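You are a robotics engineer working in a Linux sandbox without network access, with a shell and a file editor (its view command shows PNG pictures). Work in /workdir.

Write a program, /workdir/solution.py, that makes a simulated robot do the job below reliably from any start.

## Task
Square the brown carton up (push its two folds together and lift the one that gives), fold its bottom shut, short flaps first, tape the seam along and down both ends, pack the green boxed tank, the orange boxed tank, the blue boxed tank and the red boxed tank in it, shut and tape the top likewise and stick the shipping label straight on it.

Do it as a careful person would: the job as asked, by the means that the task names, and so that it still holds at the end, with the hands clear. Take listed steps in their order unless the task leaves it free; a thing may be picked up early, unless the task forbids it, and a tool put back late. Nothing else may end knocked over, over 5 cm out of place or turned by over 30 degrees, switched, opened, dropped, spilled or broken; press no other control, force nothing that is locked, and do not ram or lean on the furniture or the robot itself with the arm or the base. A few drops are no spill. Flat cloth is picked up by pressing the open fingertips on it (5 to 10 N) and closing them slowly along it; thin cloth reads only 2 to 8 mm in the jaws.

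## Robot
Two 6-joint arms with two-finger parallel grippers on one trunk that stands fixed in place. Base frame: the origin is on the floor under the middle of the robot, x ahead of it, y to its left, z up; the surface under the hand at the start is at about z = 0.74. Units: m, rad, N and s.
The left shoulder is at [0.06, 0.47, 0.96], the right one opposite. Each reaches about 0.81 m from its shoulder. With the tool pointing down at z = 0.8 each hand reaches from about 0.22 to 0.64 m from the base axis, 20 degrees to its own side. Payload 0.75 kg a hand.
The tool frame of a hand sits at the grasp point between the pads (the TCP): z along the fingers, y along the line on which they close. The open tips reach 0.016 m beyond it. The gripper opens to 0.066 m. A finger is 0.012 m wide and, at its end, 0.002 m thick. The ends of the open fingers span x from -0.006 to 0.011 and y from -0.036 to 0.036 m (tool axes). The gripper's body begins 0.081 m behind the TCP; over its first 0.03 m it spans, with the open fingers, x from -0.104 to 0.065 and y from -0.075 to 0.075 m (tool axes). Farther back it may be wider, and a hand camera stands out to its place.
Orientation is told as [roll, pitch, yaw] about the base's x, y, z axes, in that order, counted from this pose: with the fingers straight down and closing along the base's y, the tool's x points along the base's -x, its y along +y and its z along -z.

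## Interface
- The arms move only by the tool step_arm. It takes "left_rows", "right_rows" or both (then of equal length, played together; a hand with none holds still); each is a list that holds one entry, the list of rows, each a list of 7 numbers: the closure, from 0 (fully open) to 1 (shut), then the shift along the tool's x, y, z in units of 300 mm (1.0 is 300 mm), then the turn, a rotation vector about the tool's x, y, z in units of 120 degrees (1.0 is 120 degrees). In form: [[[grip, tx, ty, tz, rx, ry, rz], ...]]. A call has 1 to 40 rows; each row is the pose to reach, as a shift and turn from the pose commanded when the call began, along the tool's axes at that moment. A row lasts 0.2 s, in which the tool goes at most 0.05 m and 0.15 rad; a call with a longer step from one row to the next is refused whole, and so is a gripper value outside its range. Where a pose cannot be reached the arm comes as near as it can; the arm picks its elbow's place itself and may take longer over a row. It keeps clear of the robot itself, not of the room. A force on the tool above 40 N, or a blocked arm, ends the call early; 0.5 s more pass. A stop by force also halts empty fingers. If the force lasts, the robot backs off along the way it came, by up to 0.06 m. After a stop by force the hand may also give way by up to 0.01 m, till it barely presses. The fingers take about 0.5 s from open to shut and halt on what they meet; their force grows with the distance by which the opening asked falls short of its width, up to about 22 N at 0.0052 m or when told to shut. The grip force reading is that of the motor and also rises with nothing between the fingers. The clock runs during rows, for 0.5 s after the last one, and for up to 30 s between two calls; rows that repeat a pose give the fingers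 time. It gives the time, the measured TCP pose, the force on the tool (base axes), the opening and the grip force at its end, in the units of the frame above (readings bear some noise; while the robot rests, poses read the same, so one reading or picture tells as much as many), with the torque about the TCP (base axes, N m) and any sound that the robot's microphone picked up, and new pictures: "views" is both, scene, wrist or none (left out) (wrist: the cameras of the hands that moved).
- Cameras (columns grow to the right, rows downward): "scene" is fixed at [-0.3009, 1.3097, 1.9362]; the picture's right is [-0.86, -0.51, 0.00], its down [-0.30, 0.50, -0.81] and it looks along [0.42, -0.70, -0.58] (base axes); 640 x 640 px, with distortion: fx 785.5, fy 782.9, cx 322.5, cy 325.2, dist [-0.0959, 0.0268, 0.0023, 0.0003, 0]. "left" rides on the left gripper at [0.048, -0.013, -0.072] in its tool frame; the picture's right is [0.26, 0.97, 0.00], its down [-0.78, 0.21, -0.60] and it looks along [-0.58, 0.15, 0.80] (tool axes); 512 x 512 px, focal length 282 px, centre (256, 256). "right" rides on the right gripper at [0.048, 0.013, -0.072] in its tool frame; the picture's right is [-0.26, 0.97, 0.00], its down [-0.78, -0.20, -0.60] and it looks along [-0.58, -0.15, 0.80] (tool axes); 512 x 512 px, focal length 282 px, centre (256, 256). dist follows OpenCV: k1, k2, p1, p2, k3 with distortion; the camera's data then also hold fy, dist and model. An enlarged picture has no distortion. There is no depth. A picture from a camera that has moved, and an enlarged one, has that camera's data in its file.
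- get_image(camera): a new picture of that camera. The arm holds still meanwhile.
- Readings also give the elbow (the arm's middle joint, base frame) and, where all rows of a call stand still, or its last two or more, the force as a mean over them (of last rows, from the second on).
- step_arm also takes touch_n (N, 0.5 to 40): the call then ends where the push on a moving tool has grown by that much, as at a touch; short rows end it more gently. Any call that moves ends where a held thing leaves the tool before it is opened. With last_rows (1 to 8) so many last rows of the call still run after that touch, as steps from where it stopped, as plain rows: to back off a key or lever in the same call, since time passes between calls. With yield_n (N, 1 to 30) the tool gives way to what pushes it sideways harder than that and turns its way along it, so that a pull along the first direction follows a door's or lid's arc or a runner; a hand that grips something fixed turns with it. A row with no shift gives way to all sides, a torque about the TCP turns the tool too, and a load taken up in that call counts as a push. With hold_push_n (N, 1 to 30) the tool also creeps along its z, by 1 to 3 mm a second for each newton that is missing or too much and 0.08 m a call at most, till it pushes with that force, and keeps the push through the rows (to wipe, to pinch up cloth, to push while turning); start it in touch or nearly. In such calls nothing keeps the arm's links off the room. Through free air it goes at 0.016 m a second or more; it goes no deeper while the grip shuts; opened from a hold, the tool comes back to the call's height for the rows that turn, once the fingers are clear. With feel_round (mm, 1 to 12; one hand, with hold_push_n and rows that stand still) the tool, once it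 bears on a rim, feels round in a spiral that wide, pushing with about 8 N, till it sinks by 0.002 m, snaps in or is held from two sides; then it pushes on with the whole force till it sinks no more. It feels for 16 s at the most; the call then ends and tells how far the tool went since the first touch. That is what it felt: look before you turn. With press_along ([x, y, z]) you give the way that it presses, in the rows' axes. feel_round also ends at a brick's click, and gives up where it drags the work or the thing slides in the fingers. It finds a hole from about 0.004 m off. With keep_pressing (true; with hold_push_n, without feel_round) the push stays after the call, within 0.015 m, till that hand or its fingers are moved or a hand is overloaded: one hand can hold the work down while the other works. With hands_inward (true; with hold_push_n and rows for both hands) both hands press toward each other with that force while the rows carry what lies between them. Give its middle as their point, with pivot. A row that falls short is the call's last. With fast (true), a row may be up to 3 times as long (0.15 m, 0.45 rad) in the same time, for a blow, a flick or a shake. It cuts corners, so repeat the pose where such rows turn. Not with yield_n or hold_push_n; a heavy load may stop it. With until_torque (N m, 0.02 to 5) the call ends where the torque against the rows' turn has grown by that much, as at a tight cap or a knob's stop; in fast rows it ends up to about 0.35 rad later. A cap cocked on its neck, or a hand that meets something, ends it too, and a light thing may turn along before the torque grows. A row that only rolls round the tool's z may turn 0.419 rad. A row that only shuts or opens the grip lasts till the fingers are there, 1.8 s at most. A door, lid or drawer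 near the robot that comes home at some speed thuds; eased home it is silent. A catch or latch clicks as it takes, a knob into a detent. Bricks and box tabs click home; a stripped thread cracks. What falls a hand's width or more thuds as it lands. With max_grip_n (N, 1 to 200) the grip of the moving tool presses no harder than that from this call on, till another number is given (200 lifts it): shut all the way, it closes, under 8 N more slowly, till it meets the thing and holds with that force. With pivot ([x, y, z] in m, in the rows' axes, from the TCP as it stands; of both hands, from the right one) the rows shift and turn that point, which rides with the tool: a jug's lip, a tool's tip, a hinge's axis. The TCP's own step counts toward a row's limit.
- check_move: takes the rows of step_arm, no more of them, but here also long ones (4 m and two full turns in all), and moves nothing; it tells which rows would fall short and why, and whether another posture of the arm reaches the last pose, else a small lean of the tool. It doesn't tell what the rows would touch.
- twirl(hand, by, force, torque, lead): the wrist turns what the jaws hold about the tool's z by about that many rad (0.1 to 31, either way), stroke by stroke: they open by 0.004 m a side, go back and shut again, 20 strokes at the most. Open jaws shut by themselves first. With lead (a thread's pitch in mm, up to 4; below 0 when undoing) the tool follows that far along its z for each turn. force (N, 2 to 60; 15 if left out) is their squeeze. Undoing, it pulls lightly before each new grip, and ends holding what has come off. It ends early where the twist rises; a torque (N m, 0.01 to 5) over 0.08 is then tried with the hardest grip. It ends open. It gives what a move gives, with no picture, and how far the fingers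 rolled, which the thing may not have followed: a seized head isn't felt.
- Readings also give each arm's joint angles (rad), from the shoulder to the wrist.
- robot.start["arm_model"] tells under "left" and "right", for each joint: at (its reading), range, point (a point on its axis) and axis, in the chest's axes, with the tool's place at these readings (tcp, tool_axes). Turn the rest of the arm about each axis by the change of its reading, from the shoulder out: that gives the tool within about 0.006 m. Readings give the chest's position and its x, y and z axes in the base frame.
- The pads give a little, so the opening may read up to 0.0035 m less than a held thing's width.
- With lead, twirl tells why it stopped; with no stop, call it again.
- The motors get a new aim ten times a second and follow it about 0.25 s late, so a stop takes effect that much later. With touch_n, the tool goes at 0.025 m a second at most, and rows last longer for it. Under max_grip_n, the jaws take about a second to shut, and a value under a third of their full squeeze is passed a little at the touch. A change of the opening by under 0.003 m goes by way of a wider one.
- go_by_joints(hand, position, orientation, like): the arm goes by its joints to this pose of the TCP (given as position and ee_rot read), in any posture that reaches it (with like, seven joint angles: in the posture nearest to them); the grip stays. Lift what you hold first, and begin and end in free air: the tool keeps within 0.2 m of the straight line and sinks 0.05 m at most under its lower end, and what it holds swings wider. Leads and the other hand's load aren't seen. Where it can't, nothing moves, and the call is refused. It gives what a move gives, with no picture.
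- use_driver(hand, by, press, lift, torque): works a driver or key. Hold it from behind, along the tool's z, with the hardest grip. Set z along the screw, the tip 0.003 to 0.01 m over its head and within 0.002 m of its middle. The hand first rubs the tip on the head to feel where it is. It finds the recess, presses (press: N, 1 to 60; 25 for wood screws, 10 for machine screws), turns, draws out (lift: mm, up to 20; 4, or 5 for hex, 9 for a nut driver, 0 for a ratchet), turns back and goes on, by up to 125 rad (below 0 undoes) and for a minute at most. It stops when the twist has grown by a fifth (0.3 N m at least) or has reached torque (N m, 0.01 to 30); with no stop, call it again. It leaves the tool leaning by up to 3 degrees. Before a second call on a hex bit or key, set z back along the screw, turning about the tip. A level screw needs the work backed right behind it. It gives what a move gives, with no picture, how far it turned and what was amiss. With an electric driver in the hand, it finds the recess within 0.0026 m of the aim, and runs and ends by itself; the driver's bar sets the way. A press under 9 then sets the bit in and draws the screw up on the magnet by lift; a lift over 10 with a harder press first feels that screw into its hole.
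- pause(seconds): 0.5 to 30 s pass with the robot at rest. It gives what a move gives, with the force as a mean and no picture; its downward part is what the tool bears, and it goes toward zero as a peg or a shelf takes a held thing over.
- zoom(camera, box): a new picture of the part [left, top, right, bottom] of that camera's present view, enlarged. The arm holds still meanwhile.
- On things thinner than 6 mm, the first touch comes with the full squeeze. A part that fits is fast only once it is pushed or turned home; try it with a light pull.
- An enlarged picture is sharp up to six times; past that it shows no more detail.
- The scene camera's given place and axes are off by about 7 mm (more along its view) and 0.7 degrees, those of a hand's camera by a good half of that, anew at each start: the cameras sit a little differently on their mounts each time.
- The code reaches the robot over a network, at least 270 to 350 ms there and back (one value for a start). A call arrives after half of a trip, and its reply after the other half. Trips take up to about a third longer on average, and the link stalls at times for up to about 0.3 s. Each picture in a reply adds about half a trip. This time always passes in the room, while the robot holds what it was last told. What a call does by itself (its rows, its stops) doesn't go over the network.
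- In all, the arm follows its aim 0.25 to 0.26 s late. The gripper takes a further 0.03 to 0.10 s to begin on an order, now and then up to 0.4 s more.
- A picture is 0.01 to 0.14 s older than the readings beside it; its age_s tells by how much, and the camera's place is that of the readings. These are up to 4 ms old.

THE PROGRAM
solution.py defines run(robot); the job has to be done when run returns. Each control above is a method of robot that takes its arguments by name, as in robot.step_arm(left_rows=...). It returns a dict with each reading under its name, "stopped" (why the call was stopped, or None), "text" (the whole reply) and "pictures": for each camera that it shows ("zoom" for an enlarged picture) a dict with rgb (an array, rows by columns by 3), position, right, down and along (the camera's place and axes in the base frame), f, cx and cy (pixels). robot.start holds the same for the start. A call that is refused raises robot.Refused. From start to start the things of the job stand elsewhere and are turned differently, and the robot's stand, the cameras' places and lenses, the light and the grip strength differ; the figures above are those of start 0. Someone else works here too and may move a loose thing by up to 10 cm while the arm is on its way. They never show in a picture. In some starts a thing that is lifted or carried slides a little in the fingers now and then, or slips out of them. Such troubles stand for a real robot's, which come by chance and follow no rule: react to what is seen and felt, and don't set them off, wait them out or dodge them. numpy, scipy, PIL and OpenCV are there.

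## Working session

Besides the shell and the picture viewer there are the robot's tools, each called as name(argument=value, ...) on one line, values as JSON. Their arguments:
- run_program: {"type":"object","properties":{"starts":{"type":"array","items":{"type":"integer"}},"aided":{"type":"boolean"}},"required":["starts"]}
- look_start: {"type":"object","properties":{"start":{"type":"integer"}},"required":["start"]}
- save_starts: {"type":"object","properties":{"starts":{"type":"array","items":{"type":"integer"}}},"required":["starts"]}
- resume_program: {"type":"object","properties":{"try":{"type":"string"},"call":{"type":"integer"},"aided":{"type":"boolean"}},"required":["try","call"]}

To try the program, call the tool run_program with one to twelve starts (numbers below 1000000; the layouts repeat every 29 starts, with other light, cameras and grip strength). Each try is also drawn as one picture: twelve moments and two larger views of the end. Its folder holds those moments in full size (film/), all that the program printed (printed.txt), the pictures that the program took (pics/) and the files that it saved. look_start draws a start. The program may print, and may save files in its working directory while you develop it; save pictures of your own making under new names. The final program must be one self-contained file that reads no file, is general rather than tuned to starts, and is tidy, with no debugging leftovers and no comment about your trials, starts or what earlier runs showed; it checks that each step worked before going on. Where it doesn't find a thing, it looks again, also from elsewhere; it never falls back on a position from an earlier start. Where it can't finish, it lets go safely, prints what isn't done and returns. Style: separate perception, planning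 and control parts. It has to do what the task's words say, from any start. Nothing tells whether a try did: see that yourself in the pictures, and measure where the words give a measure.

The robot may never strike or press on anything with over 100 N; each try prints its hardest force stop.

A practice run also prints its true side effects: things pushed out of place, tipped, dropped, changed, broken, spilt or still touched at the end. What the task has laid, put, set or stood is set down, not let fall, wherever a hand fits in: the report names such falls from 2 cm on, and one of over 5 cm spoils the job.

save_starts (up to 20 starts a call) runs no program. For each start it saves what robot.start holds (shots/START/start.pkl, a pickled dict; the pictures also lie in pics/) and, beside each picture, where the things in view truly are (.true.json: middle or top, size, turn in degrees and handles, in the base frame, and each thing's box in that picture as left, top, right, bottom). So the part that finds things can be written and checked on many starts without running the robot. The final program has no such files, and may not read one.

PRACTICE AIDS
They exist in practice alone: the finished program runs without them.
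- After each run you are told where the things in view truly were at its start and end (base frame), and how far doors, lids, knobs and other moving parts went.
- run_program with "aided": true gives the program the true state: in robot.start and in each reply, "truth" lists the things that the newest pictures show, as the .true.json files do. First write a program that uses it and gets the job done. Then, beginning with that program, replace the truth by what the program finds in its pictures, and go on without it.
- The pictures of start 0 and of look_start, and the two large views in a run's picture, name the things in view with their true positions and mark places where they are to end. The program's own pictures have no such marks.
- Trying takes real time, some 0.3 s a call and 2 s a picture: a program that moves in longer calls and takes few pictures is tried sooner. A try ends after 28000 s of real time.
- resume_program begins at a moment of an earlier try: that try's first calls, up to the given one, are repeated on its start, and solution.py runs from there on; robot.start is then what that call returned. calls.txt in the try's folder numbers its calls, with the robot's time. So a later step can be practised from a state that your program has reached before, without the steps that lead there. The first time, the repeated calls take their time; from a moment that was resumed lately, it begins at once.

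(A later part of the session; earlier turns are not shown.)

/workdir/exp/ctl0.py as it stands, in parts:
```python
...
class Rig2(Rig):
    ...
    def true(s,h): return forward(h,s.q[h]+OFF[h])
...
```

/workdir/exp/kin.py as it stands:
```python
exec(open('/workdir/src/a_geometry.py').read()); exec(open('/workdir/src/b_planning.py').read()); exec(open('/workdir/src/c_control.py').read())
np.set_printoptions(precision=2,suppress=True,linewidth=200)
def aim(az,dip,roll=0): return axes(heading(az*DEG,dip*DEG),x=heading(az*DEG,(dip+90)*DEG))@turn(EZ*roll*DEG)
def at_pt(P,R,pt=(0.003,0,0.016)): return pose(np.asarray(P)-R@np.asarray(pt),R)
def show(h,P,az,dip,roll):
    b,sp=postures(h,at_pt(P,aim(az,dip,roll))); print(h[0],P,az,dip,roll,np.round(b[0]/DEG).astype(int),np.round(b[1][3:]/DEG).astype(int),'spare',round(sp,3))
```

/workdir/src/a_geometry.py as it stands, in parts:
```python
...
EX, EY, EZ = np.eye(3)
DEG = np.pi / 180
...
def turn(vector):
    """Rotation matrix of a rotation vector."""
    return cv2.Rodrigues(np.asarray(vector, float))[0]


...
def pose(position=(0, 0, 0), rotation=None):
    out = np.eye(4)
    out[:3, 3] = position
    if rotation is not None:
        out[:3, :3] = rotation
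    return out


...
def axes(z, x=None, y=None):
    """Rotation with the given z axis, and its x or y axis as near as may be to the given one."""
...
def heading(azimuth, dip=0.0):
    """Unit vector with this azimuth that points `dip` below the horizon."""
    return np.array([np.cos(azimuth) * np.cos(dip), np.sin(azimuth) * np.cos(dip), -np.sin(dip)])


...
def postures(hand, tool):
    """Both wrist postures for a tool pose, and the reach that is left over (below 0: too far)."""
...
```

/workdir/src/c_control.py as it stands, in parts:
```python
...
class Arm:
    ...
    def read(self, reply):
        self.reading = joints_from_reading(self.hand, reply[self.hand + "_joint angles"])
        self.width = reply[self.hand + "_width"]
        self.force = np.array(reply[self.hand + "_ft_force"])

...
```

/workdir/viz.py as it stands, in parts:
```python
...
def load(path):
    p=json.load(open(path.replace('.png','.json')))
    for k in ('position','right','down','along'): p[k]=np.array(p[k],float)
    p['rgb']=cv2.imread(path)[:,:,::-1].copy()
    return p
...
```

```bash
cd /workdir && cat exp/stand.py exp/s2.py exp/tape.py exp/s3.py; cat loc.py | head -80
```

```text
TABLE=.74; LONG=.25; SHORT=.16
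def diagonal(th):
    c=np.array([LONG+SHORT*np.cos(th*DEG),SHORT*np.sin(th*DEG)]); return np.linalg.norm(c),np.arctan2(c[1],c[0])/DEG
def pop(g,M):
    u=M[:3,1]; pl=[.008,0,.016]
    L=lambda y,z: M@at_pt([0,y,z],aim(-90,72,180),pl); R=lambda y,z,d=80: M@at_pt([0,y,z],aim(90,d,0),[-.002,0,.016])
    g.jump('left',L(.135,.79)); g.jump('right',R(-.297,.79))
    g.move({'left':L(.135,.75),'right':R(-.297,.752)}); g.move({'left':L(.135,.7405),'right':R(-.297,.7425)},speed=.02)
    yl=apply(inverse(M)@g['left'].tool,pl)[1]; yb=yl-.253
    g.move({'right':R(yl-.411,.7425)},speed=.03)
    g.move({h:g[h].goal for h in HANDS},push={'left':-8*u,'right':8*u})
    g.move({'right':R(yl-.411,.76)},speed=.03); pts(g,'up')
    still=[[[0,0,0,0,0,0,0]]*14]
    for f in(26,7): g.take(g.robot.step_arm(left_rows=still,right_rows=still,hold_push_n=f,hands_inward=True)); pts(g,f)
    arc=lambda a,dy=0:R(yb+dy-.163*np.cos(a*DEG)-.003*np.sin(a*DEG),.736+.161*np.sin(a*DEG),76)
    last=8
    for th,f in((25,9),(75,2)):
        g.move({'right':[arc(a) for a in np.linspace(last,th,6)[1:]],'left':[g['left'].goal]*5},speed=.06,push={'right':f*u,'left':-f*u}); pts(g,th); last=th
    g.move({'right':[arc(a,-.004) for a in np.linspace(70,20,6)]+[arc(20,-.02)],'left':[g['left'].goal]*7},speed=.08,push={'right':0*u,'left':0*u}); pts(g,'rest')
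    g.move({'left':shifted(g['left'].goal,.06*EZ+.01*u),'right':shifted(g['right'].goal,.04*EZ)}); pts(g,'free')
def cradle(hand,th,tilt,dip,gap,middle,back=0):
    """tool pose (carton frame) whose jaws cradle this hand's fold"""
    s=1 if hand=='left' else -1; span,ga=diagonal(th)
    up,low=(th-ga+tilt,ga-tilt) if s>0 else (ga-tilt,th-ga+tilt)
    a,b=np.tan(min(89,up+dip)*DEG),np.tan(max(0,low-dip)*DEG); depth=gap/(a+b)
    corner=np.array(middle)+s*(span/2+.003+back)*np.array([0,np.cos(tilt*DEG),-np.sin(tilt*DEG)])
    R=aim(-90*s,dip,-90*s); n=R[:,1]*np.sign(R[2,1])
    return at_pt(corner+depth*R[:,2]+n*(gap/2-depth*b),R)
def stand_up(g,M,over=130):
    u=M[:3,1]
    def lying(th): d,ga=diagonal(th); return np.array([0,.130-d/2*np.cos(ga*DEG),.742+d/2*np.sin(ga*DEG)])
    def both(th,tilt,dips,gaps,mid,back=0): return {h:M@cradle(h,th,tilt,dips[i],gaps[i],mid,back) for i,h in enumerate(HANDS)}
    W=(.066,.066); K0=both(25,diagonal(25)[1],(58,70),W,lying(25),.006)
    K0['right']=shifted(K0['right'],-.016*u)
    for h in HANDS: g.jump(h,shifted(K0[h],.045*EZ))
    K0['left'][2,3]-=.0025
    g.move({h:shifted(K0[h],.01*EZ) for h in HANDS}); g.move(K0,speed=.02); pts(g,'K0')
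    K1=both(32,diagonal(32)[1],(58,70),W,lying(32)); K1['left'][2,3]-=.0015
    g.move(K1,speed=.04,push={'left':-4*u,'right':4*u}); pts(g,'K1')
    mid=lambda th:[0,-.08,.748+LONG*np.sin(diagonal(th)[1]*DEG)]
    for th,dips,gaps,f in((50,(50,50),(.066,.06),3),(68,(25,25),(.05,.04),3),(76,(15,15),(.04,.04),3)):
        g.move(both(th,0,dips,gaps,mid(th)),speed=.08,spin=.5,opening=dict(zip(HANDS,gaps)),push={'left':-f*u,'right':f*u}); pts(g,th)
    def rolled(a,z,th):
        m=[-.05*a/90,-.08,z]; return {h:about(apply(M,m),u*a*DEG)@T@about([.003,0,.016],-EY*20*DEG*np.sin(a*DEG)) for h,T in both(th,0,[15*np.cos(a*DEG)]*2,gaps,m).items()}
    g.move(zipped([rolled(*k) for k in((5,.93,78),(30,.95,83),(60,.95,90),(90,.94,97),(90,.872,101))]),speed=.1,spin=.6); pts(g,'rolled')
    P0=apply(M,[-.05,-.08,.87]); P=np.array([.39,P0[1]-.02,.869]); v=heading(72*DEG)
    g.move(zipped([corners(P0+k*(P-P0),100+10*k,90-22*k,.03) for k in(.5,1)]),speed=.08,spin=.45,opening=O(.03),push={'left':-2*v,'right':2*v}); pts(g,'turned')
    g.move(zipped([corners(P,a,68,.025) for a in np.linspace(110,126,4)]),speed=.05,opening=O(.025)); pts(g,'over')
    g.move(zipped([corners(P,a,68,.025) for a in np.linspace(126,70,8)]+[corners(P,70,68,.025,.02)]),speed=.05,push=O(0*EY)); pts(g,'released')
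def frame(g): c=tr(g,'brown carton'); return pose([*c['centre'][:2],0],turn(EZ*(c['yaw']+90)*DEG))
def corners(P,th,phi,gap,back=0,dip=20):
    half=(LONG*heading((phi-th/2)*DEG)+SHORT*heading((phi+th/2)*DEG))/2
    half=half+(back+.003/np.sin(th/2*DEG)-gap/2/np.tan(th/2*DEG))*heading(phi*DEG)
    return {'left':at_pt(P+half,aim(phi-180,dip,180)),'right':at_pt(P-half,aim(phi,dip,180))}
def zipped(steps): return {h:[s[h] for s in steps] for h in steps[0]}
SIDE={'left':1,'right':-1}
def O(w): return {h:w for h in HANDS}
def spot(x,y,az): return pose([x,y,0],turn(EZ*(az-90)*DEG))
def standing(g,near=155):
    c=tr(g,'brown carton'); az=c['yaw']+180; th=wall_angle(g) or 90
    p=np.array(c['centre'])+.0815*heading((az-180+th)*DEG); return spot(p[0],p[1],near+wrap(az-near,180))
def sides(N,z,out): return {h:N@at_pt([s*(.083+out),0,z],aim(90+90*s,20,180),[.008,0,.016]) for h,s in SIDE.items()}
def squeeze(N,f): return {h:-f*s*N[:3,0] for h,s in SIDE.items()}
def align(g,M,N,z):
    g.sync(*HANDS)
    g.move(zipped([sides(M,z,.08),sides(M,z,.02)]),opening=O(.066)); g.move(sides(M,z,0),speed=.04,push=squeeze(M,3)); pts(g,'squeezed')
    for k in(1,2):
        g.move(zipped([sides(blend(M,N,(k-j)/2),z+.002,0) for j in(.66,.33,0)]),speed=.08,spin=.4,push=squeeze(blend(M,N,k/2),3))
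    g.move(sides(N,z-.002,0)); g.move(sides(N,z,.03),speed=.05,push=squeeze(N,0)); pts(g,'aligned')
def shut(g,N,rim):
    N=shifted(N,rim*EZ); X=N[:3,0]
    def near(a,r,lift=0): return N@at_pt([0,.125-r*np.sin(a*DEG)+(.006+lift)*np.cos(a*DEG),r*np.cos(a*DEG)+(.006+lift)*np.sin(a*DEG)],aim(-90,48))
    R=lambda x,y,z,dip,az=0: N@at_pt([x,y,z],aim(az,dip))
    L=lambda x,y,z,dip=22,az=190: N@at_pt([x,y,z],aim(az,dip,180),[-.002,0,.016])
    B=carton_block(N,rim+.085); g.move({},opening={'right':0})
    g.travel('left',near(0,.06,.02),B); g.travel('right',R(0,-.175,.055,60),B); pts(g,'ready')
    far=lambda a,r,dip,lift=0: R(.005,-.125+r*np.sin(a*DEG)-(.005+lift)*np.cos(a*DEG),r*np.cos(a*DEG)+(.005+lift)*np.sin(a*DEG),dip)
    g.move({'left':[near(a,.055) for a in(0,20,45)],'right':[far(0,.055,62,.012),far(20,.055,66,.003),far(45,.058,70)]},speed=.05); pts(g,45)
    g.move({'left':[near(a,r) for a,r in((65,.053),(85,.05),(105,.048),(125,.046))],'right':[far(a,r,d) for a,r,d in((65,.058,74),(85,.056,78),(105,.055,78),(126,.055,78))]},speed=.05,push=O(-4*EZ))
    g.take(g.robot.pause(seconds=7)); pts(g,'creased')
    g.move({'left':[near(a,r) for a,r in((100,.048),(70,.05),(45,.055),(0,.09))],'right':[far(a,r,78) for a,r in((100,.055),(70,.056),(50,.065))]+[R(0,0,.05,78)]},speed=.08,push=O(0*EZ)); pts(g,'let go')
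    g.move({'right':R(0,0,0,78),'left':near(0,.09,.04)},opening={'left':0}); g.move({},opening={'right':.066})
    g.move({'right':R(-.003,0,-.034,78)},speed=.03,push={'right':-3*EZ}); pts(g,'both held')
    g.travel('left',L(.11,.05,.1,10),B); pts(g,'left off')
    g.move({'left':[L(.072,.05,.092,6),L(.058,.05,.081,6),L(.04,.05,.074,7)]},speed=.04); pts(g,'20')
    g.move({'left':[L(.02,.05,.069,8),L(.006,.05,.063,10)]},speed=.04,push={'left':-4*EZ}); pts(g,'trapped'); shot(g,(.4,-.04,.9),.45)
    g.move({'right':[R(-.008,0,-.015,78),R(-.015,0,0.01,78),R(-.025,0,.06,75),R(-.04,0,.12,70)]},speed=.06); pts(g,'risen')
    shut_long(g,N)
def shut_long(g,N):
    R=lambda x,y,z,dip,az=0: N@at_pt([x,y,z],aim(az,dip))
    L=lambda x,y,z,dip=22,az=190: N@at_pt([x,y,z],aim(az,dip,180),[-.002,0,.016])
    edge=lambda a,up=0: L(.08-.081*np.sin(a*DEG)-.018,.05,.0035+.081*np.cos(a*DEG)+.003+up,np.interp(a,(40,90),(12,21)))
    def face(s,a,r,up=0):
        x,z=.08-r*np.sin(a*DEG)+(.004+up)*np.cos(a*DEG),.0035+r*np.cos(a*DEG)+(.004+up)*np.sin(a*DEG)
        return L(x,.03,z,32) if s>0 else R(-x,.03,z+.004,np.interp(a,(30,90),(28,38)),20)
    g.move({'left':[edge(a) for a in(50,60,75,90)]},speed=.05); pts(g,'one shut')
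    g.move({'right':[R(-.08,0,.12,70,10),R(-.14,.03,.12,70,20),R(-.14,.04,.1,50,20),face(-1,0,.06,.03)]},opening={'right':.04})
    g.move({'left':[edge(a) for a in(75,60,45)]+[edge(45,.01),face(1,45,.056,.02)]},speed=.08,push={'left':0*EZ}); pts(g,'let go')
    g.move({'left':[face(1,a,.056) for a in(45,60,75,91)]},speed=.06,push={'left':-4*EZ},opening={'left':.04}); pts(g,'again')
    g.move({'right':[face(-1,a,.058) for a in(0,20,40,60,75,93)],'left':[g['left'].goal]*6},speed=.05,push={'left':-10*EZ,'right':-3*EZ}); pts(g,'shut')
    g.take(g.robot.pause(seconds=5)); shot(g,(.4,-.04,.9),.45)
    g.move({h:[face(s,a,.057) for a in(75,60,45)]+[face(s,45,.057,.03)] for h,s in SIDE.items()},speed=.08,push=O(0*EZ)); pts(g,'half open')
def run(robot):
    g=begin(robot); stand_up(g,frame(g))
    N=spot(.39,-.04,155); align(g,standing(g,200),N,.875); N=standing(g); g.extra['N']=N; log(N[:2,3])
    shut(g,N,.918); shot(g,(.4,-.04,.9))
def sides(N,z,out): return {h:N@at_pt([s*(.083+out),0,z],aim(90+90*s,58,0),[-.002,0,.016]) for h,s in SIDE.items()}
def realign(g,M,N,z,top):
    g.move({},opening=O(.066))
    for h,T in sides(M,z,.025).items(): g.travel(h,T,carton_block(M,top))
    g.move(sides(M,z,0),speed=.04,push=squeeze(M,3)); pts(g,'squeezed')
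    g.move(zipped([sides(blend(M,N,k),z+.001,0) for k in(.33,.66,1)]),speed=.08,spin=.4,push=squeeze(N,3))
    g.move(sides(N,z-.002,0)); g.move(sides(N,z,.025),speed=.05,push=squeeze(N,0)); pts(g,'aligned')
GRIP=at_pt([-.04,-.0185,-.013],aim(0,56,180))
GUNBALLS=np.array([[.031,.009,0,.06],[.137,-.043,0,.032],[.095,-.025,0,.035],[-.09,-.018,0,.02],[-.135,-.018,0,.02]])
def gst(g,tag):
    G=inverse(GRIP); N=g.extra['N']
    pts(g,tag,('left',)); log('    roller',mm(apply(inverse(N)@g['right'].tool@G,ROLLER)),'F',(g['right'].force@N[:3,:3]).round(),g['right'].width,gun_line(g,G).split('off')[-1])
def take_gun(g,blocks):
    h='right'; t=tr(g,'red tape gun') or dict(centre=[.459,-.316,.769],yaw=2); G0=pose(t['centre'],turn(EZ*t['yaw']*DEG)); g.extra['G0']=G0
    T=G0@GRIP; g.move({},opening={h:.045}); g.travel(h,shifted(T,.05*EZ),blocks); g.move({h:T},speed=.06); g.settle(h); look(g,h); g.move({},opening={h:0})
    G=inverse(GRIP); gst(g,'gripped')
    g[h].load=(0.33,apply(G,[0.02,-0.01,0])); g[h].cargo=np.c_[apply(G,GUNBALLS[:,:3]),GUNBALLS[:,3]]
    g.move({h:shifted(T,[0,.01,.05])},speed=.05); gst(g,'up'); g.move({h:shifted(T,[0,.01,.15])},speed=.08,rest=5); gst(g,'up'); look(g,h); shot(g,(.45,-.3,.9),.4)
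def gun_at(N,y,z,psi,x=0): R=gun_rot(90,psi); return N@pose(np.array([x,y,z])-R@ROLLER,R)@GRIP
def hold(N,x,y,z,dip=60,az=-90): return N@at_pt([x,y,z],aim(az,dip),[.008,0,.016])

def flip(g,h):
    q=g[h].aim; s=np.sign(q[4]); a=np.r_[q[:3],0,.3*s,q[3]+q[5]]; b=a*[1,1,1,1,-1,1]
    g.move({h:[forward(h,x) for x in np.r_[joint_line(q,a,.015),joint_line(a,b,.015)]]}); log('flip',(b/DEG).round(),(g[h].aim/DEG).round(),(g[h].q/DEG).round()); gst(g,'flipped')
def stroke(g,N,top):
    h='right'; N=shifted(N,top*EZ); g.extra['N']=N; t=N[:3,1]; B=carton_block(N,top+.06); S=lambda y:shot(g,apply(N,[0,y,0]),.25)
    g.travel(h,gun_at(N,-.17,-.05,160),B); g.travel('left',hold(N,-.003,.085,.07),B); gst(g,'ready')
    g.move({'left':hold(N,-.003,.085,.025)},speed=.05,opening={'left':.066}); g.move({'left':hold(N,0,.085,0)},speed=.03,opening={'left':.04},push={'left':-14*EZ}); gst(g,'held')
    g.move({h:gun_at(N,-.139,-.05,160)},speed=.03); g.move({h:g[h].goal},push={h:9*t},rest=3); gst(g,'pressed')
    g.move({h:gun_at(N,-.139,-.005,160)},speed=.03); gst(g,'climbed')
    g.move({h:[gun_at(N,-.139,.01,150),gun_at(N,-.135,.02,125),gun_at(N,-.12,.018,98)]},speed=.03,push={h:1*t}); gst(g,'corner'); S(-.12)
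    g.move({h:[gun_at(N,-.11,.011,92),gun_at(N,-.01,.011,90)]},speed=.03,push={h:2*t-6*EZ}); gst(g,'middle'); S(-.1)
    g.move({'left':[hold(N,0,.085,.04)]},speed=.05,push={'left':0*EZ},opening={'left':.066})
    g.travel('left',hold(N,.062,0.02,.02,50,-160),carton_block(N,top)); g.move({'left':hold(N,.062,0.02,0,50,-160)},speed=.03,push={'left':-10*EZ}); gst(g,'side')
    g.move({h:[gun_at(N,.06,.011,80),gun_at(N,.124,.011,65)]},speed=.03); gst(g,'end'); S(.12)
    g.move({h:[gun_at(N,.135,.008,45),gun_at(N,.141,-.003,20)]},speed=.03,push={h:-2*t}); gst(g,'round')
    g.move({h:[gun_at(N,.139,-.05,15)]},speed=.03,push={h:-7*t}); gst(g,'down'); S(.12)
    g.move({h:[gun_at(N,.15,-.05,40),gun_at(N,.15,-.05,75)]},speed=.03,push={h:0*t}); gst(g,'cut')
    g.move({h:[gun_at(N,.19,-.05,65)]},speed=.05); gst(g,'off'); S(.12)

def roller_true(g):
    t=tr(g,'red tape gun'); G=g['right'].tool@inverse(GRIP); N=shifted(standing(g),g.extra['N'][2,3]*EZ)
    if not t: return mm(apply(inverse(N)@G,ROLLER)),'est'
    c,hd=apply(inverse(G),[t['centre'],t['handles'][0]]); a,b=unit([.0935,.018,0]),unit(c-hd)
    return mm(apply(inverse(N)@G,c+turn(np.cross(a,b))@ROLLER)),mm(apply(inverse(N)@G,ROLLER))
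def roll_to(g,N,pts_,**k):
    g.robot._q=True
    for y,z,psi in pts_:
        g.move({'right':gun_at(N,y,z,psi)},speed=.04,**k)
        pickle.dump(dict(n=g.robot.n,arms={h:vars(a) for h,a in g.arms.items()},extra=g.extra),MARKS); MARKS.flush()
        log(g.robot.n,mm([y,z]),psi,*roller_true(g),(g['right'].force@N[:3,:3]).round().astype(int)[1:],g['right'].width,g.robot.last.get('heard') or '')
def regrip(g):
    global GRIP
    t=tr(g,'red tape gun'); G=g['right'].tool@inverse(GRIP)
    c,hd=apply(inverse(G),[t['centre'],t['handles'][0]]); a,b=unit([.0935,.018,0]),unit(c-hd)
    GRIP=inverse(pose(c,turn(np.cross(a,b)*[0,1,1])))@GRIP; g.extra['GRIP']=GRIP; log('regrip',mm(c),(np.cross(a,b)/DEG).round(1))
def run(robot):
  g=begin(robot); h='right'; top=.925
  try:
    N=g.extra['N']=shifted(standing(g),top*EZ); t=N[:3,1]; B=carton_block(N,.98); g.travel('left',hold(N,-.003,.085,.07),B); take_gun(g,B)
    g.travel(h,gun_at(N,-.18,-.05,140),B); gst(g,'ready')
    g.move({'left':hold(N,-.003,.085,.025)},speed=.05,opening={'left':.066}); g.move({'left':hold(N,0,.085,0)},speed=.03,opening={'left':.04},push={'left':-14*EZ}); gst(g,'held')
    N=shifted(standing(g),top*EZ); regrip(g)
    roll_to(g,N,[(-.14,-.052,140)])
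    for f in(2,4,6): roll_to(g,N,[(-.14,-.052,140)],push={h:f*t})
    roll_to(g,N,[(-.14,z,140) for z in(-.04,-.03,-.02,-.01,0)])
    roll_to(g,N,[(-.138,.015,135),(-.13,.022,120)],push={h:2*t})
    roll_to(g,N,[(-.118,.012,100),(-.11,.012,95),(-.095,.012,90),(-.08,.012,90),(-.01,.012,90)],push={h:-7*EZ}); look(g,'left')
    g.move({'left':[hold(N,0,.085,.04)]},speed=.05,push={'left':0*EZ},opening={'left':.066})
    g.travel('left',hold(N,.062,0.02,.02,50,-160),carton_block(N,top)); g.move({'left':hold(N,.062,0.02,0,50,-160)},speed=.03,push={'left':-12*EZ}); gst(g,'side')
    N=shifted(standing(g),top*EZ)
    roll_to(g,N,[(.06,.012,80),(.1,.012,60),(.122,.012,45)])
    roll_to(g,N,[(.137,.009,40),(.145,-.003,30)],push={h:-1*EZ})
    roll_to(g,N,[(.14,z,30) for z in(-.008,-.02,-.03,-.04,-.05)],push={h:-6*t})
    roll_to(g,N,[(.14,-.055,45),(.142,-.055,60),(.146,-.055,70),(.15,-.055,80),(.2,-.055,60),(.215,-.055,60),(.23,-.055,60)],push={h:0*EZ})
    g.move({'left':shifted(g['left'].goal,.05*EZ)},push={'left':0*EZ}); g.travel('left',ASIDE,carton_block(N,.93)); g.move({h:gun_at(N,.2,0,60,-.1)}); shot(g,apply(N,[0,0.03,0]),.3)
  except Exception: log(traceback.format_exc(limit=-2))
#!/usr/bin/env python3
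"""loc.py [layout] [key=value..]: run solution.py on the local replica; t=1,2,3 draws those times; v=az,el,span"""
import sys,os,time,traceback; sys.path.insert(0,'/workdir/sim')
import replica,numpy as np
kw=dict(a.split('=') for a in sys.argv[1:] if '=' in a); pos=[a for a in sys.argv[1:] if '=' not in a]
times=kw.pop('t',None); views=kw.pop('v','20,35,0.8'); cols=int(kw.pop('cols',4)); px=int(kw.pop('n',330)); quiet=kw.pop('q',None); src=kw.pop('src','/workdir/solution.py')
d=f'/tmp/loc{os.getpid()}'; os.makedirs(d,exist_ok=True); os.chdir(d)
S={'LOCAL':True}; exec(compile(open(src).read(),src,'exec'),S)
kw={k:eval(v) for k,v in kw.items()}
if S.get('RESUME'): kw['q0']={h:a['aim'] for h,a in S['pickle'].loads(S['RESUME'])['arms'].items()}
r=replica.Robot(int(pos[0]) if pos else 0,**kw); t0=time.time()
try: S['run'](r)
except Exception: traceback.print_exc(limit=-3)
if os.path.exists('log.txt'): os.system(f"sed 's/  */ /g' log.txt | tail -n {quiet or 200}")
r.report(); print(f'sim {r.d.time:.0f}s wall {time.time()-t0:.0f}s'); os.system(f'rm -r {d}')
if times:
    T=np.linspace(*eval(times.replace(':',','))) if ':' in times else eval('['+times+']')
    r.film(T,cols,px,views=[dict(zip(('az','el','span'),eval(v))) for v in views.split('/')])
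```

```bash
cd /workdir && ls runs | tail -8; tail -8 runs/048*/log.txt; python3 - <<'E'
import pickle,glob,numpy as np
np.set_printoptions(precision=3,suppress=True)
f=open(glob.glob('runs/048*/marks.pkl')[0],'rb')
try:
    while 1: m=pickle.load(f)
except EOFError: pass
print(m['n'],m['extra']); print({h:a['aim'] for h,a in m['arms'].items()})
E
grep -n "^GRIP" runs/048*/*.py; ls runs/048*; tail -3 runs/048*/calls.txt | cut -c1-200; cat camview.py
```

```text
043_start0
044_start0
045_start0
046_start0
047_start0
048_start0
049_start0
050_start0
120 [144 -60] 45 [  4 184 -84] [  2 144 -63] [ 5 -7] 0.0253 
121 [144 -60] 55 [  4 190 -76] [  3 147 -61] [ 5 -7] 0.0253 
122 [146 -60] 65 [  6 189 -68] [  3 149 -61] [ 4 -6] 0.025 
123 [150 -60] 75 [  6 198 -57] [  4 159 -58] [ 4 -3] 0.0246 
124 [200 -55] 60 [  9 235 -63] [  4 204 -54] [-5 -3] 0.024 snap
127 284s shot th 87.6 90 - 90 90 | - - - - [466  20 871] 142.0 90
None
129 286s shot th 87.6 - - 90 90 | - - - - [466  20 871] 142.0 90
129 {'N': array([[ 0.643, -0.766,  0.   ,  0.41 ],
       [ 0.766,  0.643,  0.   , -0.044],
       [ 0.   ,  0.   ,  1.   ,  0.925],
       [ 0.   ,  0.   ,  0.   ,  1.   ]]), 'G0': array([[ 0.999, -0.035,  0.   ,  0.459],
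       [ 0.035,  0.999,  0.   , -0.316],
       [ 0.   ,  0.   ,  1.   ,  0.769],
       [ 0.   ,  0.   ,  0.   ,  1.   ]]), 'lift': [array([[ 0.999,  0.035,  0.   ,  0.403],
       [ 0.035, -0.999,  0.   , -0.336],
       [ 0.   ,  0.   , -1.   ,  0.769],
       [ 0.   ,  0.   ,  0.   ,  1.   ]]), array([[ 0.999,  0.035,  0.   ,  0.403],
       [ 0.035, -0.999,  0.   , -0.306],
       [ 0.   ,  0.   , -1.   ,  0.771],
       [ 0.   ,  0.   ,  0.   ,  1.   ]]), array([[ 0.991, -0.082, -0.103,  0.411],
       [-0.068, -0.989,  0.132, -0.304],
       [-0.113, -0.124, -0.986,  0.797],
       [ 0.   ,  0.   ,  0.   ,  1.   ]]), array([[ 0.96 , -0.21 , -0.187,  0.419],
       [-0.154, -0.95 ,  0.272, -0.302],
       [-0.235, -0.232, -0.944,  0.825],
       [ 0.   ,  0.   ,  0.   ,  1.   ]]), array([[ 0.906, -0.342, -0.25 ,  0.427],
       [-0.22 , -0.884,  0.412, -0.3  ],
       [-0.362, -0.318, -0.876,  0.853],
       [ 0.   ,  0.   ,  0.   ,  1.   ]]), array([[ 0.832, -0.474, -0.289,  0.435],
       [-0.262, -0.794,  0.548, -0.298],
       [-0.489, -0.38 , -0.785,  0.879],
       [ 0.   ,  0.   ,  0.   ,  1.   ]]), array([[ 0.741, -0.6  , -0.302,  0.443],
       [-0.279, -0.684,  0.674, -0.296],
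       [-0.611, -0.415, -0.674,  0.903],
       [ 0.   ,  0.   ,  0.   ,  1.   ]]), array([[ 0.636, -0.715, -0.289,  0.451],
       [-0.27 , -0.558,  0.785, -0.296],
       [-0.723, -0.421, -0.548,  0.922],
       [ 0.   ,  0.   ,  0.   ,  1.   ]]), array([[ 0.523, -0.815, -0.25 ,  0.459],
       [-0.236, -0.421,  0.876, -0.296],
       [-0.819, -0.399, -0.412,  0.943],
       [ 0.   ,  0.   ,  0.   ,  1.   ]]), array([[ 0.405, -0.895, -0.187,  0.467],
       [-0.178, -0.278,  0.944, -0.296],
       [-0.897, -0.349, -0.272,  0.963],
       [ 0.   ,  0.   ,  0.   ,  1.   ]]), array([[ 0.287, -0.953, -0.103,  0.475],
       [-0.098, -0.136,  0.986, -0.296],
       [-0.953, -0.272, -0.132,  0.978],
       [ 0.   ,  0.   ,  0.   ,  1.   ]]), array([[ 0.174, -0.985,  0.   ,  0.483],
       [-0.   ,  0.   ,  1.   , -0.296],
       [-0.985, -0.174, -0.   ,  0.987],
       [ 0.   ,  0.   ,  0.   ,  1.   ]])], 'GRIP': array([[ 0.999,  0.025,  0.027, -0.054],
       [ 0.025, -1.   ,  0.   , -0.018],
       [ 0.027,  0.   , -1.   , -0.001],
       [ 0.   ,  0.   ,  0.   ,  1.   ]])}
{'left': array([0.175, 0.524, 0.96 , 0.   , 1.396, 0.   ]), 'right': array([ 1.704,  0.17 ,  1.854,  1.225, -0.919, -1.557])}
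706:GRIP=at_pt([-.054,-.0185,-.016],aim(0,90,180))
calls.txt
cams.pkl
film
film.png
log.txt
marks.pkl
pics
printed.txt
rec.pkl
solution.py
127 284.4 s zoom
128 286.0 s step_arm
129 286.4 s zoom
#!/usr/bin/env python3
"""camview.py cols size [run]: log + upright montage of the pictures taken with look()/shot()"""
import sys,glob,os,re; sys.path.insert(0,'/workdir/exp')
from recs import *
run=sys.argv[3] if len(sys.argv)>3 else os.path.basename(sorted(glob.glob('/workdir/runs/*'))[-1])
os.system('date +%T'); print(re.sub(' +',' ',open(f'/workdir/runs/{run}/log.txt').read()))
cols,size=int(sys.argv[1]),int(sys.argv[2]); ims=[]
for c in cams(run):
    im=cv2.resize(c['rgb'][:,:,::-1],(size,size),interpolation=cv2.INTER_AREA)
    if c.get('cam') is not None:
        up=c['cam'][2,:2]; k=int(round(np.arctan2(up[0],-up[1])/(np.pi/2))); im=np.rot90(im,k).copy()
    cv2.putText(im,str(c['n']),(3,14),0,0.5,(0,255,255)); ims.append(im)
while len(ims)%cols: ims.append(0*ims[0])
cv2.imwrite('/tmp/m.png',np.zeros((8,8,3),np.uint8))
if ims: cv2.imwrite('/tmp/m.png',np.vstack([np.hstack(ims[i:i+cols]) for i in range(0,len(ims),cols)]))
```

```bash
cd /workdir && python3 - <<'E'
import json,glob
for s in range(10):
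    T={}
    for f in glob.glob(f'shots/{s}/pics/*.true.json'):
        d=json.load(open(f)); d=d if isinstance(d,list) else d.get('things',d)
        for t in d: T[(t['name'],tuple(t.get('centre',t.get('top',[]))))]=t
    print(s,' | '.join(f"{t['name'].replace('boxed ','')[:9]} {','.join(str(round(v*1000)) for v in t['centre'][:2])} {t.get('yaw'):.0f}" for k,t in sorted(T.items()) if 'centre' in t and not t['name'].startswith('brown carton ') and 'spray' not in t['name']))
print([t for t in T.values() if t['name']=='leaflet'])
E
cat /tmp/k3.py | head -30
```

```text
0 tank 320,394 75 | tank 350,275 3 | tank 459,461 29 | tank 482,330 173 | brown car 440,70 -90 | shipping  555,-450 -90
1 tank 393,326 123 | tank 417,205 3 | tank 534,356 113 | tank 580,212 -79 | brown car 430,15 -75 | leaflet 734,210 -90 | shipping  602,-510 -105
2 tank 369,257 -93 | tank 403,398 -126 | tank 480,229 -20 | tank 527,382 98 | brown car 462,34 -101 | shipping  596,-482 -89
3 tank 392,397 -83 | tank 407,259 3 | tank 502,407 -58 | tank 561,280 2 | brown car 441,73 -78 | shipping  721,-443 -100
4 tank 368,331 84 | tank 437,182 -2 | tank 482,366 4 | tank 547,270 2 | brown car 490,-30 -90 | shipping  605,-550 -90
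5 tank 354,436 13 | tank 360,294 -15 | tank 491,422 113 | tank 508,273 -9 | brown car 362,92 -88 | leaflet 684,260 -90 | shipping  473,-457 -103
6 tank 374,346 -15 | tank 493,450 -168 | tank 520,259 -34 | tank 547,370 2 | brown car 490,70 -90 | shipping  605,-450 -90
7 tank 305,422 118 | tank 350,275 3 | tank 497,275 -3 | tank 497,370 2 | brown car 440,70 -90 | red tape  459,-316 2 | shipping  555,-450 -90
8 tank 407,370 93 | tank 431,225 111 | tank 511,363 -92 | tank 564,234 20 | brown car 447,10 -87 | shipping  677,-507 -104
9 tank 350,275 3 | tank 350,370 -2 | tank 494,432 137 | tank 497,275 -3 | brown car 440,70 -90 | leaflet 684,260 -90 | shipping  555,-450 -90
[{'name': 'leaflet', 'centre': [0.684, 0.26, 0.873], 'size': [0.42, 0.193, 0.265], 'yaw': -90.0, 'tilt': 0, 'foot_top_z': [0.74, 1.005], 'box': [11, 163, 304, 447]}]
exec(open('/workdir/exp/kin.py').read())
ROLLER=np.array([0.141,-0.05,0.0])
def gun_rot(az,psi):
    t=heading(az*DEG); x=-(np.cos(psi*DEG)*t+np.sin(psi*DEG)*EZ); return axes(np.cross(EZ,t),x=x)
def fmt(T,w):
    b,sp=postures('right',T); return '%4d %3d %4d %2d|'%(*(b[w][3:]/DEG),sp*100)
for lean,w in((60,0),(52,0),(45,0)):
  iG=at_pt([-.048,-.0185,-.009],aim(0,lean,180))
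  print('lean',lean,w,'pick',*[fmt(pose([x,y,.769],turn(EZ*2*DEG))@iG,w) for x in(.459,.509) for y in(-.316,-.416)])
  for az,cx,cy in((135,.43,-.08),(145,.42,-.08),(155,.41,-.08)):
      t=heading(az*DEG)
      for top in(.925,.847):
       print(' ',az,top,*[fmt(pose(np.r_[cx,cy,top]+y*t+z*EZ-gun_rot(az,psi)@ROLLER,gun_rot(az,psi))@iG,w) for y,z,psi in((-.15,-.055,100),(-.125,.012,90),(0,.012,85),(.06,.012,60),(.125,.012,35),(.14,-.055,30),(.145,-.055,60))])
```

```bash
cd /workdir && python3 - <<'E'
import cv2,numpy as np
ims=[cv2.imread(f'shots/{s}/pics/000_scene.png') for s in range(6)]
cv2.imwrite('/tmp/m.png',np.vstack([np.hstack([cv2.resize(i,(500,500),interpolation=cv2.INTER_AREA) for i in ims[k:k+3]]) for k in(0,3)]))
E
```

```text
(no output)
```

View /tmp/m.png

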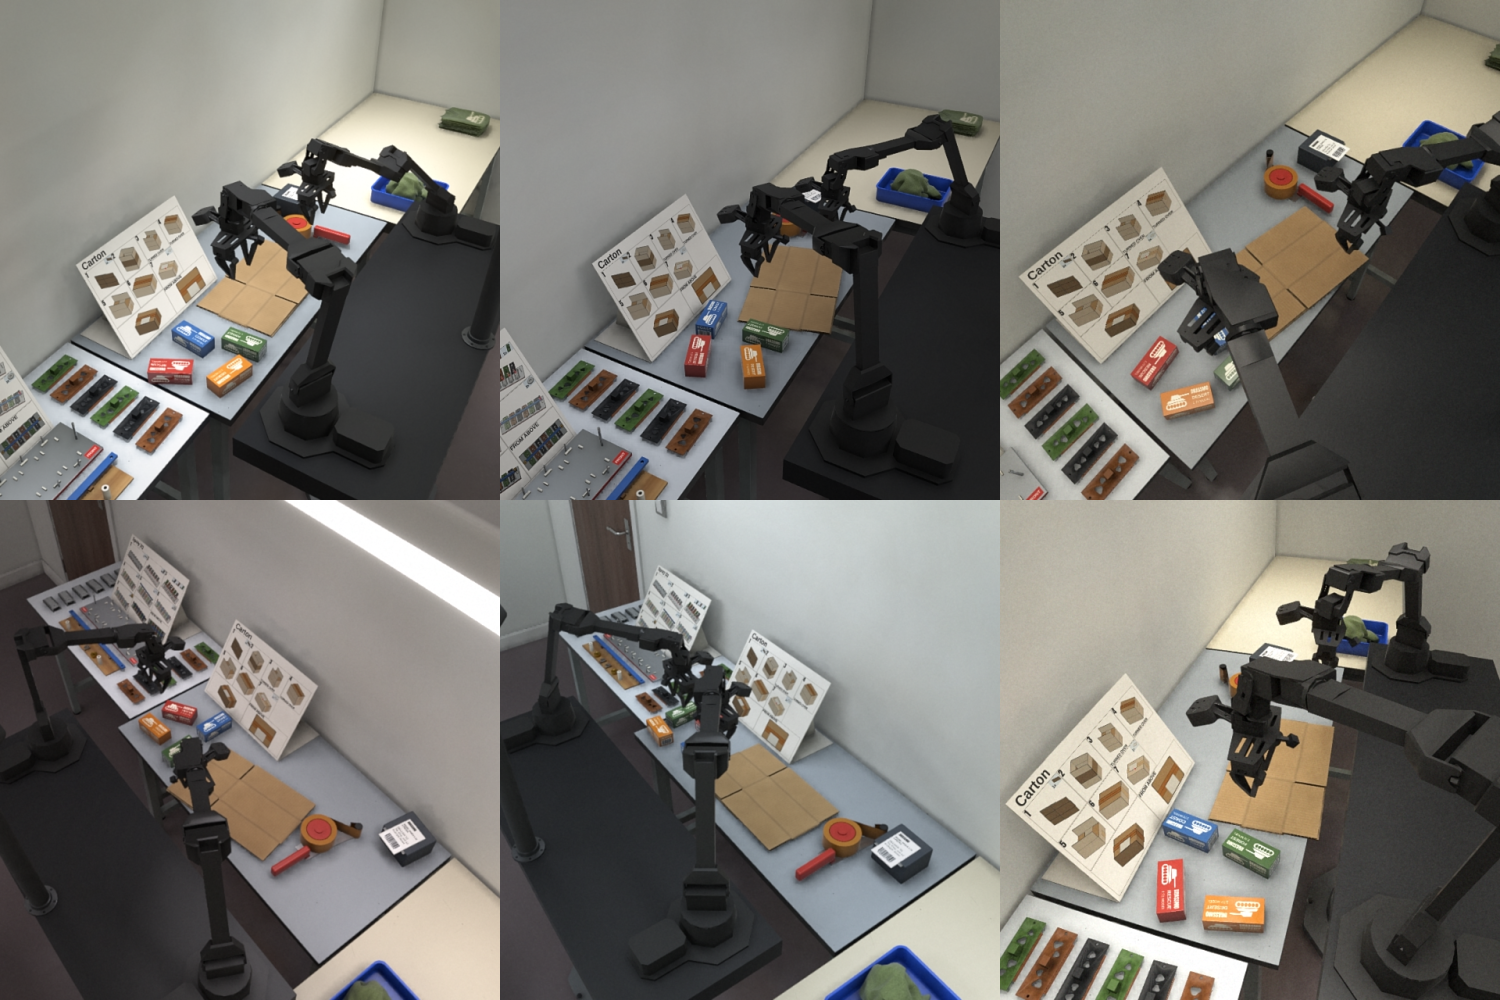

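```bash
cd /workdir && cat > /tmp/k4.py <<'E'
exec(open('/workdir/exp/kin.py').read())
ROLLER=np.array([0.141,-0.05,0.0])
def gun_rot(az,psi):
    t=heading(az*DEG); x=-(np.cos(psi*DEG)*t+np.sin(psi*DEG)*EZ); return axes(np.cross(EZ,t),x=x)
GRIP=at_pt([-.04,-.0185,-.013],aim(0,56,180))
def gun_at(N,y,z,psi,x=0): R=gun_rot(90,psi); return N@pose(np.array([x,y,z])-R@ROLLER,R)@GRIP
def fmt(h,T):
    b,sp=postures(h,T); return '%4d %3d %4d %2d|'%(*(b[0][3:]/DEG),sp*100)
for cx,cy,az in((.41,-.045,140),(.41,-.045,148),(.41,-.045,155),(.41,-.08,140),(.41,-.08,148),(.41,-.02,148)):
  for top in(.925,.847):
    N=pose([cx,cy,top],turn(EZ*(az-90)*DEG))
    print(cy,az,top,*[fmt('right',gun_at(N,y,z,p)) for y,z,p in((-.17,-.05,140),(-.14,0,140),(-.118,.012,95),(0,.012,80),(.118,.012,45),(.14,-.055,28),(.145,-.055,45))],' L',*[fmt('left',N@at_pt([.105,y,-.05],aim(180,d,r))) for y,d,r in((0,45,0),(.06,45,180),(.06,20,180))])
E
python3 /tmp/k4.py
```

```text
-0.045 140 0.925   70  72  -38  3|   70  70  -35  4|   34  41  -37 10|  -16  32    7 12|  -65  65   32  6|  -77  73   34  4|  -69  64   42  6|  L  -45 100   91  0|  -44  83  -70  5|  -65  93  -61  4|
-0.045 140 0.847   74  69  -48  3|   74  67  -47  5|   47  31  -52 13|  -27  19   20 16|  -72  60   46  8|  -80  72   44  5|  -75  60   54  8|  L  -44  93   98  0|  -45  77  -64  5|  -65  91  -56  4|
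-0.045 148 0.925   67  83  -23 -2|   66  83  -18 -1|   39  49  -44  7|    1  31  -13 12|  -68  56   35 10|  -83  66   44  9|  -74  56   47 11|  L  -45  81   98  3|  -47  73  -71  9|  -69  84  -55  9|
-0.045 148 0.847   68  80  -30 -1|   68  79  -29  0|   50  39  -58 10|    2  16  -14 17|  -77  52   51 13|  -87  65   55 10|  -82  53   61 13|  L  -46  75  105  3|  -50  67  -63  9|  -70  81  -49  8|
-0.045 155 0.925   68  87  -25 -7|   67  87  -21 -5|   42  57  -48  4|   16  32  -32 12|  -70  48   37 14|  -88  61   51 14|  -79  49   51 16|  L  -47  71   99  6|  -50  64  -72 12|  -75  76  -51 13|
-0.045 155 0.847   68  84  -31 -6|   68  84  -27 -4|   50  47  -61  8|   27  19  -44 16|  -82  45   55 17|  -94  61   64 15|  -90  47   68 18|  L  -50  65  106  6|  -55  58  -63 12|  -77  74  -43 12|
-0.08 140 0.925   70  75  -39  3|   70  74  -37  4|   39  43  -43 11|  -12  30    2 14|  -67  63   37  9|  -79  72   41  7|  -72  62   47 10|  L  -45  98   89 -2|  -44  84  -75  3|  -67  93  -66  3|
-0.08 140 0.847   73  72  -49  3|   73  70  -48  5|   51  33  -59 15|  -21  16   13 19|  -74  59   51 12|  -83  71   51  8|  -78  59   60 11|  L  -44  93   94 -1|  -45  78  -69  4|  -67  90  -61  2|
-0.08 148 0.925   68  86  -24 -2|   67  86  -19  0|   43  51  -49  8|    7  30  -20 14|  -70  55   39 13|  -85  66   49 13|  -76  55   52 15|  L  -45  84   91  1|  -47  73  -75  7|  -71  82  -59  7|
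-0.08 148 0.847   68  83  -31 -1|   68  81  -33  0|   53  42  -64 12|   13  15  -27 19|  -79  51   55 16|  -89  66   61 14|  -85  53   67 16|  L  -46  78   98  1|  -50  67  -68  7|  -72  80  -53  6|
-0.02 148 0.925   67  81  -22 -2|   66  81  -17 -1|   37  49  -40  6|   -2  32   -9 11|  -66  57   32  8|  -81  66   39  7|  -72  56   44  9|  L  -45  81  102  4|  -47  73  -68 10|  -68  85  -53 10|
-0.02 148 0.847   68  78  -29 -2|   67  78  -24  0|   47  38  -54  9|   -4  18   -7 15|  -75  53   47 11|  -85  65   50  8|  -80  54   57 11|  L  -47  74  109  4|  -49  67  -60 10|  -69  82  -46  9|
```

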